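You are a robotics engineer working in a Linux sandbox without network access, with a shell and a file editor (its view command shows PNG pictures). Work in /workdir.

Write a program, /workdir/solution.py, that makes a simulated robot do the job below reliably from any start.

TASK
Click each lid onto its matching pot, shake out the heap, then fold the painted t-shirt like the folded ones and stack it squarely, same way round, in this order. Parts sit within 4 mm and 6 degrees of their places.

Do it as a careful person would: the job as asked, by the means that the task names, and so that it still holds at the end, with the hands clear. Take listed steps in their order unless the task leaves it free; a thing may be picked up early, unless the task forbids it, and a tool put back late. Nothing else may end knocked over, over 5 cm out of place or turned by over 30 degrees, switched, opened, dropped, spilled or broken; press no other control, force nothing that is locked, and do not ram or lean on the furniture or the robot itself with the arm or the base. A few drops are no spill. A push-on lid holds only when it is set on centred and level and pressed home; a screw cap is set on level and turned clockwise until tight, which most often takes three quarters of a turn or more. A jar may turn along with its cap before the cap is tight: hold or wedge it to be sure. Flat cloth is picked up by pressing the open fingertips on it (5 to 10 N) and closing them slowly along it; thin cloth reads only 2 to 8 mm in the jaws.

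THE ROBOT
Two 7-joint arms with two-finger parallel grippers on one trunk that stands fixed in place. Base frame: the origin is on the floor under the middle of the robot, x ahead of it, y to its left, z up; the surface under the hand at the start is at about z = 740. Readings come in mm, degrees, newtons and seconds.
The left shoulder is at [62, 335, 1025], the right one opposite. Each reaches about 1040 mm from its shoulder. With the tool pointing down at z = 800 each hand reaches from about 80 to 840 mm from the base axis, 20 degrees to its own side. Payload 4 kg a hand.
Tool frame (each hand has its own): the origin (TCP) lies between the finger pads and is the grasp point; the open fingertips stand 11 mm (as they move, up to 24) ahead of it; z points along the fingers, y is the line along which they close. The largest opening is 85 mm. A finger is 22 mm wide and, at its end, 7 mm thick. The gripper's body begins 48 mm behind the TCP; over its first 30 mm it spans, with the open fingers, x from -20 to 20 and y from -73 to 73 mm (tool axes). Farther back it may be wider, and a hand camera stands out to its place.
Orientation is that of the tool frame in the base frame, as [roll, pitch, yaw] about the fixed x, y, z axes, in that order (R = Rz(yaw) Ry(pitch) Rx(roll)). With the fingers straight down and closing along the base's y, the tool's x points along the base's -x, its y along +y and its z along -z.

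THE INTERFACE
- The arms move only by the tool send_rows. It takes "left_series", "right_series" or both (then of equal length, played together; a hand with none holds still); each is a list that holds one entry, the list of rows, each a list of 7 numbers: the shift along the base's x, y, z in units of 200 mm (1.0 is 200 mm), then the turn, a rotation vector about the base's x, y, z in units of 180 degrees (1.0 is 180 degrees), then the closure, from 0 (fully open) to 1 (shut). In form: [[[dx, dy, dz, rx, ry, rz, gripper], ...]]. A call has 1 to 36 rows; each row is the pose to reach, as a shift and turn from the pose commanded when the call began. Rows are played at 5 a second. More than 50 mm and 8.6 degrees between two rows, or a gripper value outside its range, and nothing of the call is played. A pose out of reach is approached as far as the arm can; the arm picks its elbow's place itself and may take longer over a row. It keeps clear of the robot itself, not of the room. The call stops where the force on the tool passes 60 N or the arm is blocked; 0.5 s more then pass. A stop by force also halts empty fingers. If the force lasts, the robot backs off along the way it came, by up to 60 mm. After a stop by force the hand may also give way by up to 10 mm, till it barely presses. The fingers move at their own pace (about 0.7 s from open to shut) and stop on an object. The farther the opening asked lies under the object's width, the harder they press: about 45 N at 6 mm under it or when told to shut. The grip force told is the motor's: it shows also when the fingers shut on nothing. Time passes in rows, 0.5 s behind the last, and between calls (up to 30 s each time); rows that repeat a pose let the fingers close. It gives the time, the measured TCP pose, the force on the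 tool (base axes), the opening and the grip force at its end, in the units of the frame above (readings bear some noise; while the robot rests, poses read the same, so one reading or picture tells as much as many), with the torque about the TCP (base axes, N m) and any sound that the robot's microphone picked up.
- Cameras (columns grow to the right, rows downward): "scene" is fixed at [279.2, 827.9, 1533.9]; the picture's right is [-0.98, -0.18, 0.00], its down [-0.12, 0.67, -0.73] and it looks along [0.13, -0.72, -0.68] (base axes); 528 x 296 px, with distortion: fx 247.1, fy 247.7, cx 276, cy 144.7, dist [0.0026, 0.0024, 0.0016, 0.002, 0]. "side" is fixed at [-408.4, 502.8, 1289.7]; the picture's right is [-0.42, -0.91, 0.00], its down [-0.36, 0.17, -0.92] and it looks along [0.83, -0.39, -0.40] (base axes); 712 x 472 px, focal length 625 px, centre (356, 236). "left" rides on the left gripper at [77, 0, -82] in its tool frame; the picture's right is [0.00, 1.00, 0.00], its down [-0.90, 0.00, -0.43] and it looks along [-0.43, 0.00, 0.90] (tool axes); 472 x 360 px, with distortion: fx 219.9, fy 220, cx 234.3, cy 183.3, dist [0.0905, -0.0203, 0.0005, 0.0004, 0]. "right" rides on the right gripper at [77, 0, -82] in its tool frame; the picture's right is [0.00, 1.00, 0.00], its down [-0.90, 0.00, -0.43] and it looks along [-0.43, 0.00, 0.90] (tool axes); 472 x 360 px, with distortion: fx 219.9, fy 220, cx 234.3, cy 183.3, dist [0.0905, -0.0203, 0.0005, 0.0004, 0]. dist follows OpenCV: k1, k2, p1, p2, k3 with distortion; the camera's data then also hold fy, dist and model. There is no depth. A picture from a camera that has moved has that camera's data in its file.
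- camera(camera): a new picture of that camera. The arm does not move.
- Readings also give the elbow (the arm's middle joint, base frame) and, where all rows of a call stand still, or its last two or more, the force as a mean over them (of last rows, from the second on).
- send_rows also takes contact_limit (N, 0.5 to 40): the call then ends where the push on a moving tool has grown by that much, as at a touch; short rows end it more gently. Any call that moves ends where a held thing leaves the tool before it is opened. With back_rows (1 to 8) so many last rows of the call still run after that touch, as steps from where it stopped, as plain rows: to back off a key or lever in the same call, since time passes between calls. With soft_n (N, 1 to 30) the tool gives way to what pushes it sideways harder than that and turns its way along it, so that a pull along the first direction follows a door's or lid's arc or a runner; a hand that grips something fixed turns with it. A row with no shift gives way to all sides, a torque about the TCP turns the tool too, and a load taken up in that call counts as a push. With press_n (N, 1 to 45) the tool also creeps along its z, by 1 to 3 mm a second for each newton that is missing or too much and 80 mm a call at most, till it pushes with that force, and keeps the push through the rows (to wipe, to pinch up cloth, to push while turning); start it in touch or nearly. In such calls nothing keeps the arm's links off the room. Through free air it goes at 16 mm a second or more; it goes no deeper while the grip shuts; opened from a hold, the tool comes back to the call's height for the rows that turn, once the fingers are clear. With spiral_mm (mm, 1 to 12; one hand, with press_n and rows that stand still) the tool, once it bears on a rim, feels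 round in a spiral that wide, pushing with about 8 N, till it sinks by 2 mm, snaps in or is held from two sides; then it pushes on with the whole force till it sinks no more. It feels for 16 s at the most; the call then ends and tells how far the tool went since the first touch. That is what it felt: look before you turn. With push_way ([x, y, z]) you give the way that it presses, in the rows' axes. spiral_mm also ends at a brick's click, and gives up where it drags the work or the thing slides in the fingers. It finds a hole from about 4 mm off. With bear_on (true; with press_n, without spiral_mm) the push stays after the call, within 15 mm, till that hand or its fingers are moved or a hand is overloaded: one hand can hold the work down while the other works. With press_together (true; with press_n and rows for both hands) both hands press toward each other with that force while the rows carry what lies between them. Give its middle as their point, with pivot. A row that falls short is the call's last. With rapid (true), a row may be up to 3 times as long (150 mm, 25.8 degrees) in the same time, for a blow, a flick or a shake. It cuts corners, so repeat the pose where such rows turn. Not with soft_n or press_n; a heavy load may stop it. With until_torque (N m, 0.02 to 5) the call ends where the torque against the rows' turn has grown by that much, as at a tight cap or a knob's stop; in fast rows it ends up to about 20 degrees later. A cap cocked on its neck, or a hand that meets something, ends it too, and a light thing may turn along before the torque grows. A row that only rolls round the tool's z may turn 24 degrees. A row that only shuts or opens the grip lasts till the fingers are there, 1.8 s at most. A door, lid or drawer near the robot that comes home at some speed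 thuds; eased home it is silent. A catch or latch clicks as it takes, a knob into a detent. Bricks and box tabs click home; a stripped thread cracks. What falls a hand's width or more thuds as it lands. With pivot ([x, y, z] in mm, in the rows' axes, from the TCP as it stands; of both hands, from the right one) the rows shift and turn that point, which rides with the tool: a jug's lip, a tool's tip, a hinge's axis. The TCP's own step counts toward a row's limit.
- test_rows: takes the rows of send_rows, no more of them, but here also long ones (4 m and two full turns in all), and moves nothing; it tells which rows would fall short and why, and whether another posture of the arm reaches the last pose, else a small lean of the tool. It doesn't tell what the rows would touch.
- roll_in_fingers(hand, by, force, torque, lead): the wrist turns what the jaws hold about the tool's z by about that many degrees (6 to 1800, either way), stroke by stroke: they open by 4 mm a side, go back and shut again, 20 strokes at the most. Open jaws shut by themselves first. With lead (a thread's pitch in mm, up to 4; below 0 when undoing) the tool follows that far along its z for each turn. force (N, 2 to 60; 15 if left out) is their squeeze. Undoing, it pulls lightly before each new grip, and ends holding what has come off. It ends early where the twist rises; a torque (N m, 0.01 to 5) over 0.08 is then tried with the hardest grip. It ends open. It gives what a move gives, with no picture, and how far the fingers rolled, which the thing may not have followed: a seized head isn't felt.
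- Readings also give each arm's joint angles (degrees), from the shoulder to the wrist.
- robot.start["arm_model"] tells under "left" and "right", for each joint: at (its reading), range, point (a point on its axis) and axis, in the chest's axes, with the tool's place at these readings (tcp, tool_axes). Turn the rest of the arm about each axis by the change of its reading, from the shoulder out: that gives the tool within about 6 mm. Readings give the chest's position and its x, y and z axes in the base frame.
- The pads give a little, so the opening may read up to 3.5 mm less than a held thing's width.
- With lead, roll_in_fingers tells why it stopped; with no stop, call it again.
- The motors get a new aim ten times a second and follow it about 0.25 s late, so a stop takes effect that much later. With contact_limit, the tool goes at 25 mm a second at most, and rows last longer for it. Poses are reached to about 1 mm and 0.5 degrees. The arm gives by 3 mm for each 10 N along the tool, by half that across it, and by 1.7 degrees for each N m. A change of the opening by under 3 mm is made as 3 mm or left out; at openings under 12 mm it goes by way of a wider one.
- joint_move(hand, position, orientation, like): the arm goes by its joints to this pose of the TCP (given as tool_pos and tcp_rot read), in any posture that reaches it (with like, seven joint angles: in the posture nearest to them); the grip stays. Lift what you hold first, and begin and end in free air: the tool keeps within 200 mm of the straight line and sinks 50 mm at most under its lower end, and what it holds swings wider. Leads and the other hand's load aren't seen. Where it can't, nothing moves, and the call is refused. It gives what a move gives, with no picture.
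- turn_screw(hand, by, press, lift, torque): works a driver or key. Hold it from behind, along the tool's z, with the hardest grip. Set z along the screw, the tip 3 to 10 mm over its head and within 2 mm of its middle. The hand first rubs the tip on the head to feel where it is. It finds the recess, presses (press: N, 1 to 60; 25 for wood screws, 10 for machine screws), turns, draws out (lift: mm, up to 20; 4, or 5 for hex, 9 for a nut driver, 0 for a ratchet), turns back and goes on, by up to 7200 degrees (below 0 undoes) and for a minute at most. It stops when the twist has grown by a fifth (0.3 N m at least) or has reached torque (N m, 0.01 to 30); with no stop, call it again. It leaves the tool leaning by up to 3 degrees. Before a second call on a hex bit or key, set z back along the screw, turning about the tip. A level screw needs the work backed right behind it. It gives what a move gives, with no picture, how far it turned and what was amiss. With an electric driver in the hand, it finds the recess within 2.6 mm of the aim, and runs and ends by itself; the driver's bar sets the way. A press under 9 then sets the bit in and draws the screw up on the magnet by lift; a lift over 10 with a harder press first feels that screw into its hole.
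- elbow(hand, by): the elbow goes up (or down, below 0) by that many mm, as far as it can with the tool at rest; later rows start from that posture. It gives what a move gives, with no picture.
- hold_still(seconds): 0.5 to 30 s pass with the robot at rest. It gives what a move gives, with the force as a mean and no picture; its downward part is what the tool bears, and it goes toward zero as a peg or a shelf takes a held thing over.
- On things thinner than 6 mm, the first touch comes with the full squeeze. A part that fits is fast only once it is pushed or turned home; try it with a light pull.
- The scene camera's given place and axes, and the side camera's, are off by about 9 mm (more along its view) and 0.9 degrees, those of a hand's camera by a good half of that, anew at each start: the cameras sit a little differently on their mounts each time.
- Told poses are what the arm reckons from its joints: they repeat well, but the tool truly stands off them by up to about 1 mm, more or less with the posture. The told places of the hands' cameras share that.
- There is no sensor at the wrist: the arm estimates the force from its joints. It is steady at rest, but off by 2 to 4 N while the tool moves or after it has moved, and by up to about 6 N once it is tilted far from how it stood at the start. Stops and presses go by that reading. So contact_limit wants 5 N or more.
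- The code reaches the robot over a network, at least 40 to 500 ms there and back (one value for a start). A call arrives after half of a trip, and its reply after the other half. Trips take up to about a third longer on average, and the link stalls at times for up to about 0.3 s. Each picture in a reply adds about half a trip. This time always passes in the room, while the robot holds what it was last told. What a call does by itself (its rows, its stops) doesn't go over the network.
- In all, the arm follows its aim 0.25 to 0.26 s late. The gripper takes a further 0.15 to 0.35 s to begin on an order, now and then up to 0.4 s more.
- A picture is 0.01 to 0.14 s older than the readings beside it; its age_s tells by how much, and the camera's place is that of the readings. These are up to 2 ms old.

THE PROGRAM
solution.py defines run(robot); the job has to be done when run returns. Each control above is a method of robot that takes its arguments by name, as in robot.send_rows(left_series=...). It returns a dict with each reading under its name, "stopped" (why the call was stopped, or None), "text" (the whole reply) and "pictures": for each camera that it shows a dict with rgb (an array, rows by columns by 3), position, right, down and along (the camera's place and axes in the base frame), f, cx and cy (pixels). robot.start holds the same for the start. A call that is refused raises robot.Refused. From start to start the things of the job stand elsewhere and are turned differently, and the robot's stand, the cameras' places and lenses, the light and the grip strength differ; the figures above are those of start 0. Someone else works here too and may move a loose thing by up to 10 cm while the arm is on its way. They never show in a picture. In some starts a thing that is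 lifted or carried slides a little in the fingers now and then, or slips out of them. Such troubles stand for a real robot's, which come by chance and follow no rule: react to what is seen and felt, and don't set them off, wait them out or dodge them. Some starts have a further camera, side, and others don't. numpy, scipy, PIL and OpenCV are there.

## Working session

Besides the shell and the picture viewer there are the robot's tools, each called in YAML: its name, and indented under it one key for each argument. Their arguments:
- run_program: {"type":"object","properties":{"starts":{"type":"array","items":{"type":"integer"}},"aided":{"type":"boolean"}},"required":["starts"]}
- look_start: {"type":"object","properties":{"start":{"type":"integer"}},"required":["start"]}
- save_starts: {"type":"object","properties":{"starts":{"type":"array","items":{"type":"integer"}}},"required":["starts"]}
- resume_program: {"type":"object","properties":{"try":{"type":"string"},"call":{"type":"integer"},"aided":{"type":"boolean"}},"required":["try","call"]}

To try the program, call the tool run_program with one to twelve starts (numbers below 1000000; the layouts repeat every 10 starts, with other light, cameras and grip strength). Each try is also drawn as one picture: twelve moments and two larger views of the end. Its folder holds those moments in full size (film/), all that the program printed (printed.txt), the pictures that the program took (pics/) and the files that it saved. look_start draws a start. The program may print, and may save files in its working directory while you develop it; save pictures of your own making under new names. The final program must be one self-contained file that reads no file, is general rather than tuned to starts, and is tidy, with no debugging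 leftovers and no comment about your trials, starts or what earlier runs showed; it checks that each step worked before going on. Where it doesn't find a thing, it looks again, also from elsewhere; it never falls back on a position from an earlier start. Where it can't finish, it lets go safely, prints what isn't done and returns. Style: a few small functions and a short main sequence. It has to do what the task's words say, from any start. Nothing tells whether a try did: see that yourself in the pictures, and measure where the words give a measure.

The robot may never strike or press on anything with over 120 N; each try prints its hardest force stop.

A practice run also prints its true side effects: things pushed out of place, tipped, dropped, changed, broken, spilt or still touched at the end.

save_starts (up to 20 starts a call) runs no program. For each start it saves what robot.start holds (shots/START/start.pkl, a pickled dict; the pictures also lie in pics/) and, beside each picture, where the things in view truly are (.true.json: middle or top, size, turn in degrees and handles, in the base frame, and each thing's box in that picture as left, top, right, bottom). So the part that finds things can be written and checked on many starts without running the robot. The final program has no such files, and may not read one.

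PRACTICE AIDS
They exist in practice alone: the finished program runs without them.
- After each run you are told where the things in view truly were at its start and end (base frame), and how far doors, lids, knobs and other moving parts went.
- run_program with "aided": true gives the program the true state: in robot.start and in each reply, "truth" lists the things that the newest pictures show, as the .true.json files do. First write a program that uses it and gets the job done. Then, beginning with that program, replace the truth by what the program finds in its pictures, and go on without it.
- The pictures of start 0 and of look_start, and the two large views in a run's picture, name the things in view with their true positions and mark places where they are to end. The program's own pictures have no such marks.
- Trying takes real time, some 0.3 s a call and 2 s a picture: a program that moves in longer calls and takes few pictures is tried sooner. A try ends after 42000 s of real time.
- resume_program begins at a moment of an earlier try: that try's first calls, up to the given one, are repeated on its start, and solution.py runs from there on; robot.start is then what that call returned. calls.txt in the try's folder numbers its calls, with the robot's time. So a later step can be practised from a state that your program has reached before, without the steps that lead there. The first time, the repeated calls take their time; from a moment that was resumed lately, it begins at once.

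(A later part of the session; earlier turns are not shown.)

run_program:
  starts: [20,21,22,23,24,25,26,27,28,29]

```text
start 20: the program ran to its end; ended at 174 s after 74 calls; force stops 0; side effects: none; picture: runs/011_start20/film.png
truly, at the start (base frame, mm): fabric paint set middle [512.0, 387.0, 765.0], turned 33.0 degrees; red pot lid middle [371.0, 515.0, 752.0], turned -156.0 degrees; blue pot lid middle [571.0, 530.0, 751.0], turned 100.0 degrees; yellow pot lid middle [307.0, 474.0, 750.0], turned 94.0 degrees; painted t-shirt middle [763.0, -448.0, 772.0], its own corners (two of the hem, then the upper outer ends) [[749.0, -370.0, 741.0], [765.0, -441.0, 741.0], [670.0, -508.0, 741.0], [833.0, -385.0, 741.0]], the middle of its top edge [750.0, -534.0, 745.0], 21% lying open; paint set board middle [447.0, 464.0, 743.0], turned -90.0 degrees; folded t-shirt middle [467.0, -260.0, 771.0], turned -69.0 degrees; folded t-shirt middle [473.0, -258.0, 750.0], turned -70.0 degrees
truly, at the end (base frame, mm): fabric paint set middle [512.0, 387.0, 765.0], turned 33.0 degrees; red pot lid middle [371.0, 515.0, 752.0], turned -156.0 degrees; blue pot lid middle [571.0, 530.0, 751.0], turned 100.0 degrees; yellow pot lid middle [307.0, 474.0, 750.0], turned 94.0 degrees; painted t-shirt middle [638.0, 69.0, 745.0], its own corners (two of the hem, then the upper outer ends) [[803.0, 234.0, 747.0], [793.0, -74.0, 752.0], [521.0, -131.0, 753.0], [532.0, 292.0, 747.0]], the middle of its top edge [439.0, 60.0, 742.0], 86% lying open

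start 21: the program ran to its end; ended at 147 s after 60 calls; force stops 0; side effects: none; picture: runs/011_start21/film.png
truly, at the start (base frame, mm): fabric paint set middle [405.0, 348.0, 766.0], turned -75.0 degrees; red pot lid middle [428.0, 469.0, 752.0], turned -96.0 degrees; blue pot lid middle [532.0, 447.0, 752.0], turned -60.0 degrees; yellow pot lid middle [369.0, 519.0, 750.0], turned -30.0 degrees; painted t-shirt middle [785.0, -483.0, 772.0], its own corners (two of the hem, then the upper outer ends) [[814.0, -409.0, 741.0], [791.0, -478.0, 741.0], [675.0, -486.0, 741.0], [878.0, -465.0, 741.0]], the middle of its top edge [729.0, -549.0, 745.0], 20% lying open; paint set board middle [424.0, 427.0, 743.0], turned -96.0 degrees
truly, at the end (base frame, mm): fabric paint set middle [405.0, 348.0, 766.0], turned -75.0 degrees; red pot lid middle [428.0, 469.0, 752.0], turned -96.0 degrees; blue pot lid middle [532.0, 447.0, 752.0], turned -60.0 degrees; yellow pot lid middle [369.0, 519.0, 750.0], turned -30.0 degrees; painted t-shirt middle [719.0, 43.0, 747.0], its own corners (two of the hem, then the upper outer ends) [[689.0, 275.0, 743.0], [575.0, 7.0, 749.0], [802.0, -166.0, 760.0], [584.0, 194.0, 745.0]], the middle of its top edge [642.0, -63.0, 745.0], 54% lying open

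start 22: the program ran to its end; ended at 77 s after 38 calls; force stops 0; side effects: none; picture: runs/011_start22/film.png
truly, at the start (base frame, mm): fabric paint set middle [403.0, 384.0, 765.0], turned 86.0 degrees; red pot lid middle [376.0, 486.0, 752.0], turned -81.0 degrees; blue pot lid middle [527.0, 504.0, 752.0], turned -13.0 degrees; yellow pot lid middle [297.0, 556.0, 751.0], turned -143.0 degrees; painted t-shirt middle [709.0, -427.0, 772.0], its own corners (two of the hem, then the upper outer ends) [[694.0, -350.0, 741.0], [712.0, -420.0, 741.0], [617.0, -489.0, 741.0], [778.0, -363.0, 741.0]], the middle of its top edge [697.0, -514.0, 745.0], 21% lying open; paint set board middle [400.0, 472.0, 743.0], turned -92.0 degrees; folded t-shirt middle [418.0, -217.0, 771.0], turned -99.0 degrees; folded t-shirt middle [424.0, -224.0, 750.0], turned -101.0 degrees; gift tray middle [615.0, 845.0, 772.0], turned -90.0 degrees
truly, at the end (base frame, mm): fabric paint set middle [403.0, 384.0, 765.0], turned 86.0 degrees; red pot lid middle [376.0, 486.0, 752.0], turned -81.0 degrees; blue pot lid middle [527.0, 504.0, 752.0], turned -13.0 degrees; yellow pot lid middle [297.0, 556.0, 751.0], turned -143.0 degrees; painted t-shirt middle [709.0, -427.0, 772.0], its own corners (two of the hem, then the upper outer ends) [[694.0, -350.0, 741.0], [712.0, -420.0, 741.0], [617.0, -489.0, 741.0], [778.0, -363.0, 741.0]], the middle of its top edge [697.0, -514.0, 745.0], 21% lying open; folded t-shirt middle [418.0, -217.0, 771.0], turned -99.0 degrees; folded t-shirt middle [424.0, -224.0, 750.0], turned -101.0 degrees; paint set board middle [400.0, 472.0, 743.0], turned -92.0 degrees
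a hand did not get where it was sent: stopped in row 9 (right hand): the arm was blocked; the commanded pose is now the measured one 114.41502607329338 {'right': array([ 631.08709043, -490.53841159,  812.8977477 ,  104.94173273,
         -0.        ,    0.        ,   36.        ])}

start 23: the program ran to its end; ended at 179 s after 74 calls; force stops 0; side effects: none; picture: runs/011_start23/film.png
truly, at the start (base frame, mm): fabric paint set middle [382.0, 341.0, 766.0], turned 108.0 degrees; red pot lid middle [438.0, 432.0, 752.0], turned -177.0 degrees; blue pot lid middle [509.0, 488.0, 752.0], turned -63.0 degrees; yellow pot lid middle [324.0, 489.0, 752.0], turned 38.0 degrees; painted t-shirt middle [796.0, -523.0, 772.0], its own corners (two of the hem, then the upper outer ends) [[796.0, -444.0, 741.0], [800.0, -517.0, 741.0], [695.0, -567.0, 741.0], [876.0, -473.0, 741.0]], the middle of its top edge [769.0, -606.0, 745.0], 21% lying open; paint set board middle [430.0, 428.0, 743.0], turned -83.0 degrees; folded t-shirt middle [464.0, -335.0, 771.0], turned -96.0 degrees; folded t-shirt middle [471.0, -340.0, 750.0], turned -97.0 degrees
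truly, at the end (base frame, mm): fabric paint set middle [382.0, 341.0, 766.0], turned 108.0 degrees; red pot lid middle [438.0, 432.0, 752.0], turned -177.0 degrees; blue pot lid middle [509.0, 488.0, 752.0], turned -63.0 degrees; yellow pot lid middle [324.0, 489.0, 752.0], turned 38.0 degrees; painted t-shirt middle [634.0, 25.0, 745.0], its own corners (two of the hem, then the upper outer ends) [[806.0, 183.0, 748.0], [786.0, -129.0, 752.0], [518.0, -202.0, 750.0], [533.0, 252.0, 755.0]], the middle of its top edge [436.0, 27.0, 742.0], 88% lying open

start 24: the program ran to its end; ended at 166 s after 74 calls; force stops 0; side effects: none; picture: runs/011_start24/film.png
truly, at the start (base frame, mm): fabric paint set middle [431.0, 342.0, 766.0], turned 69.0 degrees; red pot lid middle [415.0, 469.0, 752.0], turned -22.0 degrees; blue pot lid middle [555.0, 448.0, 751.0], turned -12.0 degrees; yellow pot lid middle [311.0, 443.0, 752.0], turned -111.0 degrees; painted t-shirt middle [788.0, -467.0, 772.0], its own corners (two of the hem, then the upper outer ends) [[784.0, -388.0, 741.0], [792.0, -460.0, 741.0], [690.0, -516.0, 741.0], [865.0, -412.0, 741.0]], the middle of its top edge [766.0, -551.0, 745.0], 21% lying open; paint set board middle [420.0, 408.0, 743.0], turned -88.0 degrees
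truly, at the end (base frame, mm): fabric paint set middle [431.0, 342.0, 766.0], turned 69.0 degrees; red pot lid middle [415.0, 469.0, 752.0], turned -22.0 degrees; blue pot lid middle [555.0, 448.0, 751.0], turned -12.0 degrees; yellow pot lid middle [311.0, 443.0, 752.0], turned -111.0 degrees; painted t-shirt middle [636.0, 2.0, 745.0], its own corners (two of the hem, then the upper outer ends) [[805.0, 162.0, 751.0], [786.0, -153.0, 752.0], [536.0, -208.0, 751.0], [529.0, 236.0, 750.0]], the middle of its top edge [437.0, -5.0, 743.0], 89% lying open

start 25: the program ran to its end; ended at 153 s after 70 calls; force stops 0; side effects: none; picture: runs/011_start25/film.png
truly, at the start (base frame, mm): fabric paint set middle [576.0, 406.0, 765.0], turned 3.0 degrees; red pot lid middle [421.0, 425.0, 752.0], turned -23.0 degrees; blue pot lid middle [403.0, 356.0, 752.0], turned -156.0 degrees; yellow pot lid middle [329.0, 413.0, 752.0], turned -136.0 degrees; painted t-shirt middle [742.0, -481.0, 772.0], its own corners (two of the hem, then the upper outer ends) [[706.0, -410.0, 741.0], [742.0, -473.0, 741.0], [671.0, -566.0, 741.0], [791.0, -400.0, 741.0]], the middle of its top edge [754.0, -567.0, 745.0], 21% lying open; paint set board middle [436.0, 419.0, 743.0], turned -89.0 degrees; folded t-shirt middle [476.0, -361.0, 771.0], turned -96.0 degrees; folded t-shirt middle [482.0, -365.0, 750.0], turned -97.0 degrees
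truly, at the end (base frame, mm): fabric paint set middle [576.0, 406.0, 765.0], turned 3.0 degrees; red pot lid middle [421.0, 425.0, 752.0], turned -23.0 degrees; blue pot lid middle [403.0, 356.0, 752.0], turned -156.0 degrees; yellow pot lid middle [329.0, 413.0, 752.0], turned -136.0 degrees; painted t-shirt middle [640.0, 16.0, 744.0], its own corners (two of the hem, then the upper outer ends) [[807.0, 179.0, 748.0], [803.0, -119.0, 750.0], [537.0, -217.0, 743.0], [542.0, 245.0, 751.0]], the middle of its top edge [443.0, 16.0, 742.0], 90% lying open

start 26: the program ran to its end; ended at 192 s after 74 calls; force stops 0; side effects: none; picture: runs/011_start26/film.png
truly, at the start (base frame, mm): fabric paint set middle [419.0, 365.0, 767.0], turned -78.0 degrees; red pot lid middle [316.0, 443.0, 752.0], turned -77.0 degrees; blue pot lid middle [563.0, 496.0, 752.0], turned 39.0 degrees; yellow pot lid middle [374.0, 503.0, 750.0], turned 90.0 degrees; painted t-shirt middle [739.0, -455.0, 772.0], its own corners (two of the hem, then the upper outer ends) [[766.0, -381.0, 741.0], [745.0, -451.0, 741.0], [629.0, -463.0, 741.0], [832.0, -434.0, 741.0]], the middle of its top edge [686.0, -524.0, 745.0], 21% lying open; paint set board middle [446.0, 430.0, 743.0], turned -79.0 degrees; folded t-shirt middle [466.0, -316.0, 771.0], turned -98.0 degrees; folded t-shirt middle [473.0, -323.0, 750.0], turned -99.0 degrees
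truly, at the end (base frame, mm): fabric paint set middle [419.0, 365.0, 767.0], turned -78.0 degrees; red pot lid middle [316.0, 443.0, 752.0], turned -77.0 degrees; blue pot lid middle [563.0, 496.0, 752.0], turned 39.0 degrees; yellow pot lid middle [374.0, 503.0, 750.0], turned 90.0 degrees; painted t-shirt middle [639.0, 43.0, 745.0], its own corners (two of the hem, then the upper outer ends) [[802.0, 203.0, 748.0], [784.0, -87.0, 750.0], [546.0, -164.0, 750.0], [509.0, 191.0, 765.0]], the middle of its top edge [442.0, 43.0, 742.0], 84% lying open

start 27: the program ran to its end; ended at 224 s after 86 calls; force stops 0; side effects: none; picture: runs/011_start27/film.png
truly, at the start (base frame, mm): fabric paint set middle [370.0, 303.0, 767.0], turned -80.0 degrees; red pot lid middle [394.0, 451.0, 752.0], turned -75.0 degrees; blue pot lid middle [486.0, 403.0, 752.0], turned 7.0 degrees; yellow pot lid middle [325.0, 451.0, 752.0], turned 46.0 degrees; painted t-shirt middle [704.0, -542.0, 772.0], its own corners (two of the hem, then the upper outer ends) [[674.0, -468.0, 741.0], [705.0, -534.0, 741.0], [627.0, -621.0, 741.0], [759.0, -465.0, 741.0]], the middle of its top edge [710.0, -628.0, 745.0], 20% lying open; paint set board middle [385.0, 374.0, 743.0], turned -95.0 degrees; folded t-shirt middle [382.0, -369.0, 771.0], turned -62.0 degrees; folded t-shirt middle [387.0, -370.0, 750.0], turned -63.0 degrees
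truly, at the end (base frame, mm): fabric paint set middle [370.0, 303.0, 767.0], turned -80.0 degrees; red pot lid middle [394.0, 451.0, 752.0], turned -75.0 degrees; blue pot lid middle [486.0, 403.0, 752.0], turned 7.0 degrees; yellow pot lid middle [325.0, 451.0, 752.0], turned 46.0 degrees; painted t-shirt middle [635.0, -19.0, 746.0], its own corners (two of the hem, then the upper outer ends) [[821.0, 153.0, 742.0], [838.0, -126.0, 753.0], [564.0, -154.0, 741.0], [543.0, 177.0, 741.0]], the middle of its top edge [441.0, -38.0, 742.0], 84% lying open

start 28: the program ran to its end; ended at 64 s after 30 calls; force stops 0; side effects: none; picture: runs/011_start28/film.png
truly, at the start (base frame, mm): fabric paint set middle [612.0, 497.0, 766.0], turned -106.0 degrees; red pot lid middle [494.0, 651.0, 752.0], turned 8.0 degrees; blue pot lid middle [421.0, 517.0, 752.0], turned -52.0 degrees; yellow pot lid middle [391.0, 604.0, 751.0], turned 60.0 degrees; painted t-shirt middle [781.0, -290.0, 772.0], its own corners (two of the hem, then the upper outer ends) [[790.0, -211.0, 741.0], [786.0, -284.0, 741.0], [675.0, -322.0, 741.0], [866.0, -250.0, 741.0]], the middle of its top edge [744.0, -369.0, 745.0], 20% lying open; paint set board middle [526.0, 573.0, 743.0], turned -90.0 degrees; folded t-shirt middle [495.0, -204.0, 771.0], turned -84.0 degrees; folded t-shirt middle [504.0, -198.0, 750.0], turned -85.0 degrees
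truly, at the end (base frame, mm): fabric paint set middle [612.0, 497.0, 766.0], turned -106.0 degrees; red pot lid middle [494.0, 651.0, 752.0], turned 8.0 degrees; blue pot lid middle [421.0, 517.0, 752.0], turned -52.0 degrees; yellow pot lid middle [391.0, 604.0, 751.0], turned 60.0 degrees; painted t-shirt middle [781.0, -290.0, 772.0], its own corners (two of the hem, then the upper outer ends) [[790.0, -211.0, 741.0], [786.0, -284.0, 741.0], [675.0, -322.0, 741.0], [866.0, -250.0, 741.0]], the middle of its top edge [744.0, -369.0, 745.0], 20% lying open; paint set board middle [526.0, 573.0, 743.0], turned -90.0 degrees; folded t-shirt middle [495.0, -204.0, 771.0], turned -84.0 degrees
a hand did not get where it was sent: stopped in row 4 (right hand): the arm was blocked; the commanded pose is now the measured one 44.57514833520954 {'right': array([ 264.86899786, -290.        , 1183.14115531,    0.        ,
         25.        ,    0.        ,   85.        ])}

start 29: the program ran to its end; ended at 166 s after 73 calls; force stops 0; side effects: none; picture: runs/011_start29/film.png
truly, at the start (base frame, mm): fabric paint set middle [409.0, 353.0, 767.0], turned -93.0 degrees; red pot lid middle [448.0, 430.0, 752.0], turned -9.0 degrees; blue pot lid middle [534.0, 406.0, 752.0], turned 179.0 degrees; yellow pot lid middle [279.0, 454.0, 751.0], turned 107.0 degrees; painted t-shirt middle [688.0, -504.0, 772.0], its own corners (two of the hem, then the upper outer ends) [[655.0, -432.0, 741.0], [689.0, -497.0, 741.0], [614.0, -586.0, 741.0], [740.0, -426.0, 741.0]], the middle of its top edge [697.0, -591.0, 745.0], 21% lying open; paint set board middle [411.0, 388.0, 743.0], turned -93.0 degrees; folded t-shirt middle [390.0, -312.0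, 771.0], turned -97.0 degrees; folded t-shirt middle [396.0, -318.0, 750.0], turned -98.0 degrees
truly, at the end (base frame, mm): fabric paint set middle [409.0, 353.0, 767.0], turned -93.0 degrees; red pot lid middle [448.0, 430.0, 752.0], turned -9.0 degrees; blue pot lid middle [534.0, 406.0, 752.0], turned 179.0 degrees; yellow pot lid middle [279.0, 454.0, 751.0], turned 107.0 degrees; painted t-shirt middle [565.0, 54.0, 745.0], its own corners (two of the hem, then the upper outer ends) [[345.0, -97.0, 744.0], [339.0, 201.0, 743.0], [668.0, 191.0, 741.0], [657.0, -109.0, 766.0]], the middle of its top edge [763.0, 60.0, 742.0], 90% lying open
```

```bash
cd /workdir; ls; ls runs | tail -30; wc -l src/*.py m_*.py
```

```text
base.py
dry.py
dry_cloth.py
dry_lids.py
e1.py
e2.py
fake.py
kin.py
m_lids.py
m_spread.py
m_x.py
mk.sh
pics
runs
shots
show.py
solution.py
src
start0
t1.py
t2.py
t3.py
t4.py
tmp
tools.py
007_start4
007_start5
007_start6
007_start7
007_start8
007_start9
008_start0
008_start2
008_start9
009_start0
010_start10
010_start11
010_start12
010_start13
010_start14
010_start15
010_start16
010_start17
010_start18
010_start19
011_start20
011_start21
011_start22
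011_start23
011_start24
011_start25
011_start26
011_start27
011_start28
011_start29
  120 src/a_head.py
   93 src/b_arms.py
   82 src/c_pics.py
  114 src/d_discs.py
  192 src/e_lids.py
   99 src/f_cloth_view.py
   66 src/g_cloth_moves.py
  149 src/h_spread.py
   25 src/y_debug.py
    9 m_lids.py
   15 m_spread.py
    5 m_x.py
  969 total
```

```bash
cd /workdir; cat src/a_head.py src/b_arms.py src/c_pics.py
```

```text
"""Cap the paint pots, shake out the t-shirt, fold it and stack it on the pile.

Lengths are in mm and angles in degrees, in the base frame. A hand's pose is the array
[x, y, z, yaw, lean_x, lean_y, gap]: the tool points down, is turned by yaw (at 0 its
camera is on the far side and it closes along y), then leans to point toward (lean_x, lean_y).
"""
import cv2
import numpy as np
from scipy import ndimage
from scipy.optimize import least_squares
from scipy.spatial.transform import Rotation

TABLE = 740.0
LEFT, RIGHT = HANDS = ("left", "right")
SHOULDER = {LEFT: np.array([62.0, 335.0, 1025.0]), RIGHT: np.array([62.0, -335.0, 1025.0])}
UPPER_ARM, FOREARM, WRIST_BACK, WRIST_RANGE, WRIST_BEND = 421.0, 314.0, 310.0, (256.0, 700.0), 106.0
CAMERA_IN_TOOL = np.array([77.0, 0.0, -82.0])
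OPEN = 85.0


class Trouble(Exception):
    """A step did not work."""


# ---------------------------------------------------------------- geometry

def unit(v):
    return np.asarray(v, float) / max(np.linalg.norm(v), 1e-9)


def heading(degrees):
    return np.array([np.cos(np.radians(degrees)), np.sin(np.radians(degrees))])


def bearing(v):
    return np.degrees(np.arctan2(v[1], v[0]))


def turned(points, degrees):
    c, s = heading(degrees)
    return np.asarray(points, float) @ np.array([[c, s], [-s, c]])


def nearest_turn(degrees, wanted, period=360):
    return wanted + (degrees - wanted + period / 2) % period - period / 2


def tilt(lean):
    return Rotation.from_rotvec([lean[1], -lean[0], 0], degrees=True)


def attitude(yaw, lean):
    return tilt(lean) * Rotation.from_euler("xz", [180, yaw], degrees=True)


def pose(place, yaw=0.0, lean=(0, 0), gap=OPEN):
    return np.array([*place, yaw, *lean, gap], float)


def pose_of(place, rotation, gap):
    way = rotation.apply([0, 0, 1.0])
    lean = unit(way[:2]) * np.degrees(np.arccos(np.clip(-way[2], -1, 1)))
    return pose(place, bearing((tilt(lean).inv() * rotation).apply([1.0, 0, 0])), lean, gap)


def but(old, by=(0, 0, 0), **changes):
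    """A pose like `old`, shifted and with the named entries replaced."""
    entries = dict(x=0, y=1, z=2, xy=slice(0, 2), yaw=3, lean=slice(4, 6), gap=6)
    new = old.copy()
    for name, value in changes.items():
        new[entries[name]] = value
    new[:3] += by
    return new


def pointing(lean):
    down, level = heading(np.hypot(*lean))
    return np.r_[level * unit(lean), -down]


def tip_ahead(gap):
    """How far the fingertips stand ahead of the TCP at this opening."""
    return np.sqrt(57 ** 2 - (gap / 2 - 5) ** 2) - 32.6


def overreach(hand, place, lean):
    """By how much the wrist would be too far out or too bent (above 0), or too near the shoulder (below 0)."""
    way = pointing(lean)
    wrist = place - WRIST_BACK * way - SHOULDER[hand]
    reach = np.linalg.norm(wrist)
    droop = np.arccos(np.clip((reach ** 2 + FOREARM ** 2 - UPPER_ARM ** 2) / (2 * reach * FOREARM), -1, 1))
    slope = np.arcsin(wrist[2] / reach) - droop
    bend = np.degrees(np.arccos(np.clip(way @ np.r_[np.cos(slope) * unit(wrist[:2]), np.sin(slope)], -1, 1)))
    return reach - np.clip(reach, *WRIST_RANGE) + 4 * max(0, bend - WRIST_BEND)


def reachable_lean(hand, place, lean=(0, 0)):
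    """The lean nearest to the wanted one that keeps the wrist within easy reach."""
    lean, outward = np.array(lean, float), unit((place - SHOULDER[hand])[:2])
    for _ in range(60):
        excess = overreach(hand, place, lean)
        if abs(excess) < 1 or np.hypot(*lean) > 90:
            break
        lean += outward * np.clip(excess / 8, -5, 5)
    return lean


def reachable(hand, goal):
    return but(goal, lean=reachable_lean(hand, goal[:3], goal[4:6]))


def view_of(hand, target, distance, yaw=0.0, lean=(0, 0)):
    """A pose that shows the target in the part of the picture that the fingers leave free."""
    for _ in range(3):
        turn = attitude(yaw, lean)
        place = target - turn.apply(distance * np.array([-0.18, 0, 0.983]) + CAMERA_IN_TOOL)
        lean = reachable_lean(hand, place, lean)
    return pose(place, yaw, lean)


# ---------------------------------------------------------------- the arms

class Arms:
    """Moves the hands through poses and takes their pictures."""

    def __init__(self, robot):
        self.robot, self.readings = robot, robot.start
        self.grip = {hand: OPEN if self.gap(hand) > 80 else 0.0 for hand in HANDS}
        self.heard = []
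        self.mounts = {hand: np.zeros(6) for hand in HANDS}

    def gap(self, hand):
        return self.readings[hand + "_finger_gap"]

    def rotation(self, hand):
        return Rotation.from_euler("xyz", self.readings[hand + "_tcp_rot"], degrees=True)

    def at(self, hand):
        return pose_of(self.readings[hand + "_tool_pos"], self.rotation(hand), self.grip[hand])

    def play(self, rows, **options):
        """Send poses as rows, 36 to a call; returns why the robot stopped, or None."""
        for first in range(0, len(next(iter(rows.values()))), 36):
            series = {}
            for hand, poses in rows.items():
                place, undo, poses = self.at(hand)[:3], self.rotation(hand).inv(), poses[first:first + 36]
                series[hand + "_series"] = [[np.r_[(p[:3] - place) / 200, (attitude(p[3], p[4:6]) * undo).as_rotvec() / np.pi,
                                                   1 - p[6] / OPEN].tolist() for p in poses]]
                self.grip[hand] = poses[-1][6]
            self.readings = self.robot.send_rows(**series, **options)
            self.heard += [line for line in self.readings["text"].splitlines() if line.startswith("heard")]
            if self.readings["stopped"]:
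                return self.readings["stopped"]

    def move(self, ways, step=45, **options):
        """Lead each hand through its poses, the hands in step, by at most `step` mm a row."""
        ways = {hand: [self.at(hand)] + [reachable(hand, p) for p in np.atleast_2d(way)] for hand, way in ways.items()}
        legs, rapid = max(map(len, ways.values())) - 1, bool(np.max(step) > 45)
        rows = {hand: [] for hand in ways}
        for leg, pace in enumerate(np.broadcast_to(step, legs)):
            ends = {hand: (way[min(leg, len(way) - 1)], way[min(leg + 1, len(way) - 1)]) for hand, way in ways.items()}
            count = max(max(np.linalg.norm((b - a)[:3]) / pace, np.linalg.norm((b - a)[3:6]) / (16 if rapid else 5.5), 1)
                        for a, b in ends.values())
            for hand, (a, b) in ends.items():
                rows[hand] += [reachable(hand, but(p, gap=b[6])) for p in np.linspace(a, b, int(np.ceil(count)) + 1)[1:]]
        stop = self.play(rows, rapid=rapid, **options)
        if not options:
            self.settle({hand: way[-1] for hand, way in ways.items()}, stop)
        return stop

    def settle(self, goals, stop):
        """Make up what a hand that started under load fell short by; anything worse is trouble."""
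        missed = max(np.linalg.norm(self.at(hand)[:3] - goal[:3]) for hand, goal in goals.items())
        if stop or missed > 45:
            raise Trouble(f"a hand did not get where it was sent: {stop or 'out of reach'} {missed} {goals}")
        if missed > 10:
            note("short", missed, goals)
            self.play({hand: [goal] for hand, goal in goals.items()}, rapid=True)

    def raise_elbow(self, hand):
        """Bring an elbow that has swung out back over the line from shoulder to wrist."""
        now = self.at(hand)
        sideways = unit(np.cross([0, 0, 1], now[:3] - WRIST_BACK * pointing(now[4:6]) - SHOULDER[hand]))
        swing = (self.readings[hand + "_elbow"] - SHOULDER[hand]) @ sideways
        note("elbow", hand, round(swing), self.readings[hand + "_elbow"], now.round().tolist(), self.readings[hand + "_joint angles"])
        if abs(swing) > (90 if hand == RIGHT else 130):
            self.readings = self.robot.elbow(hand=hand, by=200)
            note("raised", self.readings[hand + "_elbow"], self.readings["t"])

    def travel(self, ways, clear=TABLE + 190):
        """Go quickly to a pose, over everything that stands on the table."""
        detours = {}
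        for hand, goal in ways.items():
            self.raise_elbow(hand)
            start = self.at(hand)
            detours[hand] = [but(start, z=max(start[2], clear)), but(goal, z=max(goal[2], clear)), goal]
        self.move(detours, step=90)

    def unwind(self, hand, goal):
        """Go to a pose in the posture that leaves the wrist free to turn both ways."""
        self.readings = self.robot.joint_move(hand=hand, position=goal[:3].tolist(), like=[0, 25, 0, 75, 0, 60, 0],
                                              orientation=attitude(goal[3], goal[4:6]).as_euler("xyz", degrees=True).tolist())

    def picture(self, hand):
        self.robot.hold_still(seconds=0.5)
        picture = self.robot.camera(camera=hand)["pictures"][hand]
        return remounted(dict(picture, hand=hand, gap=self.gap(hand)), self.mounts[hand])

    def look(self, hand, target, distance, yaw=0.0, lean=(0, 0), clear=TABLE + 190):
        self.travel({hand: view_of(hand, target, distance, yaw, lean)}, clear)
        return self.picture(hand)


# ---------------------------------------------------------------- pictures

def remounted(picture, mount):
    """The picture with its camera shifted (mm) and turned (degrees) in its own axes."""
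    axes = np.array([picture["right"], picture["down"], picture["along"]])
    right, down, along = Rotation.from_rotvec(mount[3:], degrees=True).as_matrix().T @ axes
    return dict(picture, position=picture["position"] + mount[:3] @ axes, right=right, down=down, along=along)


def project(picture, points):
    """The pixels of points in the base frame; far off the picture for what it cannot show."""
    offset = points - picture["position"]
    depth = np.maximum(offset @ picture["along"], 1e-3)
    x, y = offset @ picture["right"] / depth, offset @ picture["down"] / depth
    k1, k2, p1, p2, _ = picture["dist"]
    r2 = x * x + y * y
    grow = 1 + k1 * r2 + k2 * r2 * r2
    u = picture["f"] * (x * grow + 2 * p1 * x * y + p2 * (r2 + 2 * x * x)) + picture["cx"]
    v = picture["fy"] * (y * grow + p1 * (r2 + 2 * y * y) + 2 * p2 * x * y) + picture["cy"]
    return np.where((r2 < 2.5)[..., None], np.stack([u, v], -1), -1e4)


def rays_of(picture, pixels):
    """Unit vectors from the camera through these pixels."""
    lens = np.array([[picture["f"], 0, picture["cx"]], [0, picture["fy"], picture["cy"]], [0, 0, 1]])
    flat = cv2.undistortPoints(np.float64(pixels).reshape(-1, 1, 2), lens, np.array(picture["dist"]))[:, 0]
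    rays = flat @ [picture["right"], picture["down"]] + picture["along"]
    return rays / np.linalg.norm(rays, axis=1, keepdims=True)


def sample(image, pixels):
    """The image's values at these pixels, NaN outside it."""
    pixels = pixels.astype(np.float32)
    return cv2.remap(image, pixels[..., 0], pixels[..., 1], cv2.INTER_LINEAR, borderValue=[np.nan] * 3)


def without_fingers(picture, image):
    """The image with NaN where the camera's own gripper may stand in the way."""
    hidden = np.zeros(image.shape[:2], np.uint8)
    for side in (-1, 1):
        slide = (OPEN - picture["gap"]) / 2
        finger = np.array([[13, 39 - slide, tip_ahead(picture["gap"]) + 4], [-16, 39 - slide, tip_ahead(picture["gap"]) + 4],
                           [13, 56 - slide, tip_ahead(picture["gap"]) + 4], [-16, 39 - slide, -25], [16, 66 - slide, -15],
                           [22, 80 - slide / 2, -35], [22, 80, -62], [22, 20, -62], [-16, 20, -50]]) * [1, side, 1]
        offset = finger - CAMERA_IN_TOOL
        depth = offset @ [-0.43, 0, 0.90]
        pixels = np.column_stack([offset[:, 1], offset @ [-0.90, 0, -0.43]]) / depth[:, None]
        pixels = pixels * picture["f"] * 1.04 + [picture["cx"], picture["cy"]]
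        cv2.fillConvexPoly(hidden, cv2.convexHull(pixels.astype(np.int32)), 1)
    hidden[-12:] = 1
    image = image.astype(np.float32)
    image[cv2.dilate(hidden, np.ones((23, 23), np.uint8)) > 0] = np.nan
    return image


class Plan:
    """A top view of a part of the table, with rows along x and columns along y."""

    def __init__(self, low, high, step=2.0):
        self.low, self.step = np.array(low, float), step
        self.xy = np.dstack(np.mgrid[low[0]:high[0]:step, low[1]:high[1]:step])

    def of(self, picture, image, z):
        return sample(image, project(picture, np.dstack([self.xy, np.full(self.xy.shape[:2], z)])))

    def place(self, cells):
        return self.low + self.step * np.asarray(cells, float)

    def best(self, values):
        return self.place(np.unravel_index(np.argmax(values), values.shape))

    def at(self, values, places):
        cells = (np.asarray(places) - self.low) / self.step
        return ndimage.map_coordinates(values, np.moveaxis(cells, -1, 0), order=1, mode="nearest")


def mean_of_views(maps):
    """The mean over the views that show each cell, and the number of these views."""
    count = np.isfinite(maps).sum(0)
    return (np.nansum(maps, 0) / np.maximum(count, 1)).astype(np.float32), count
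```

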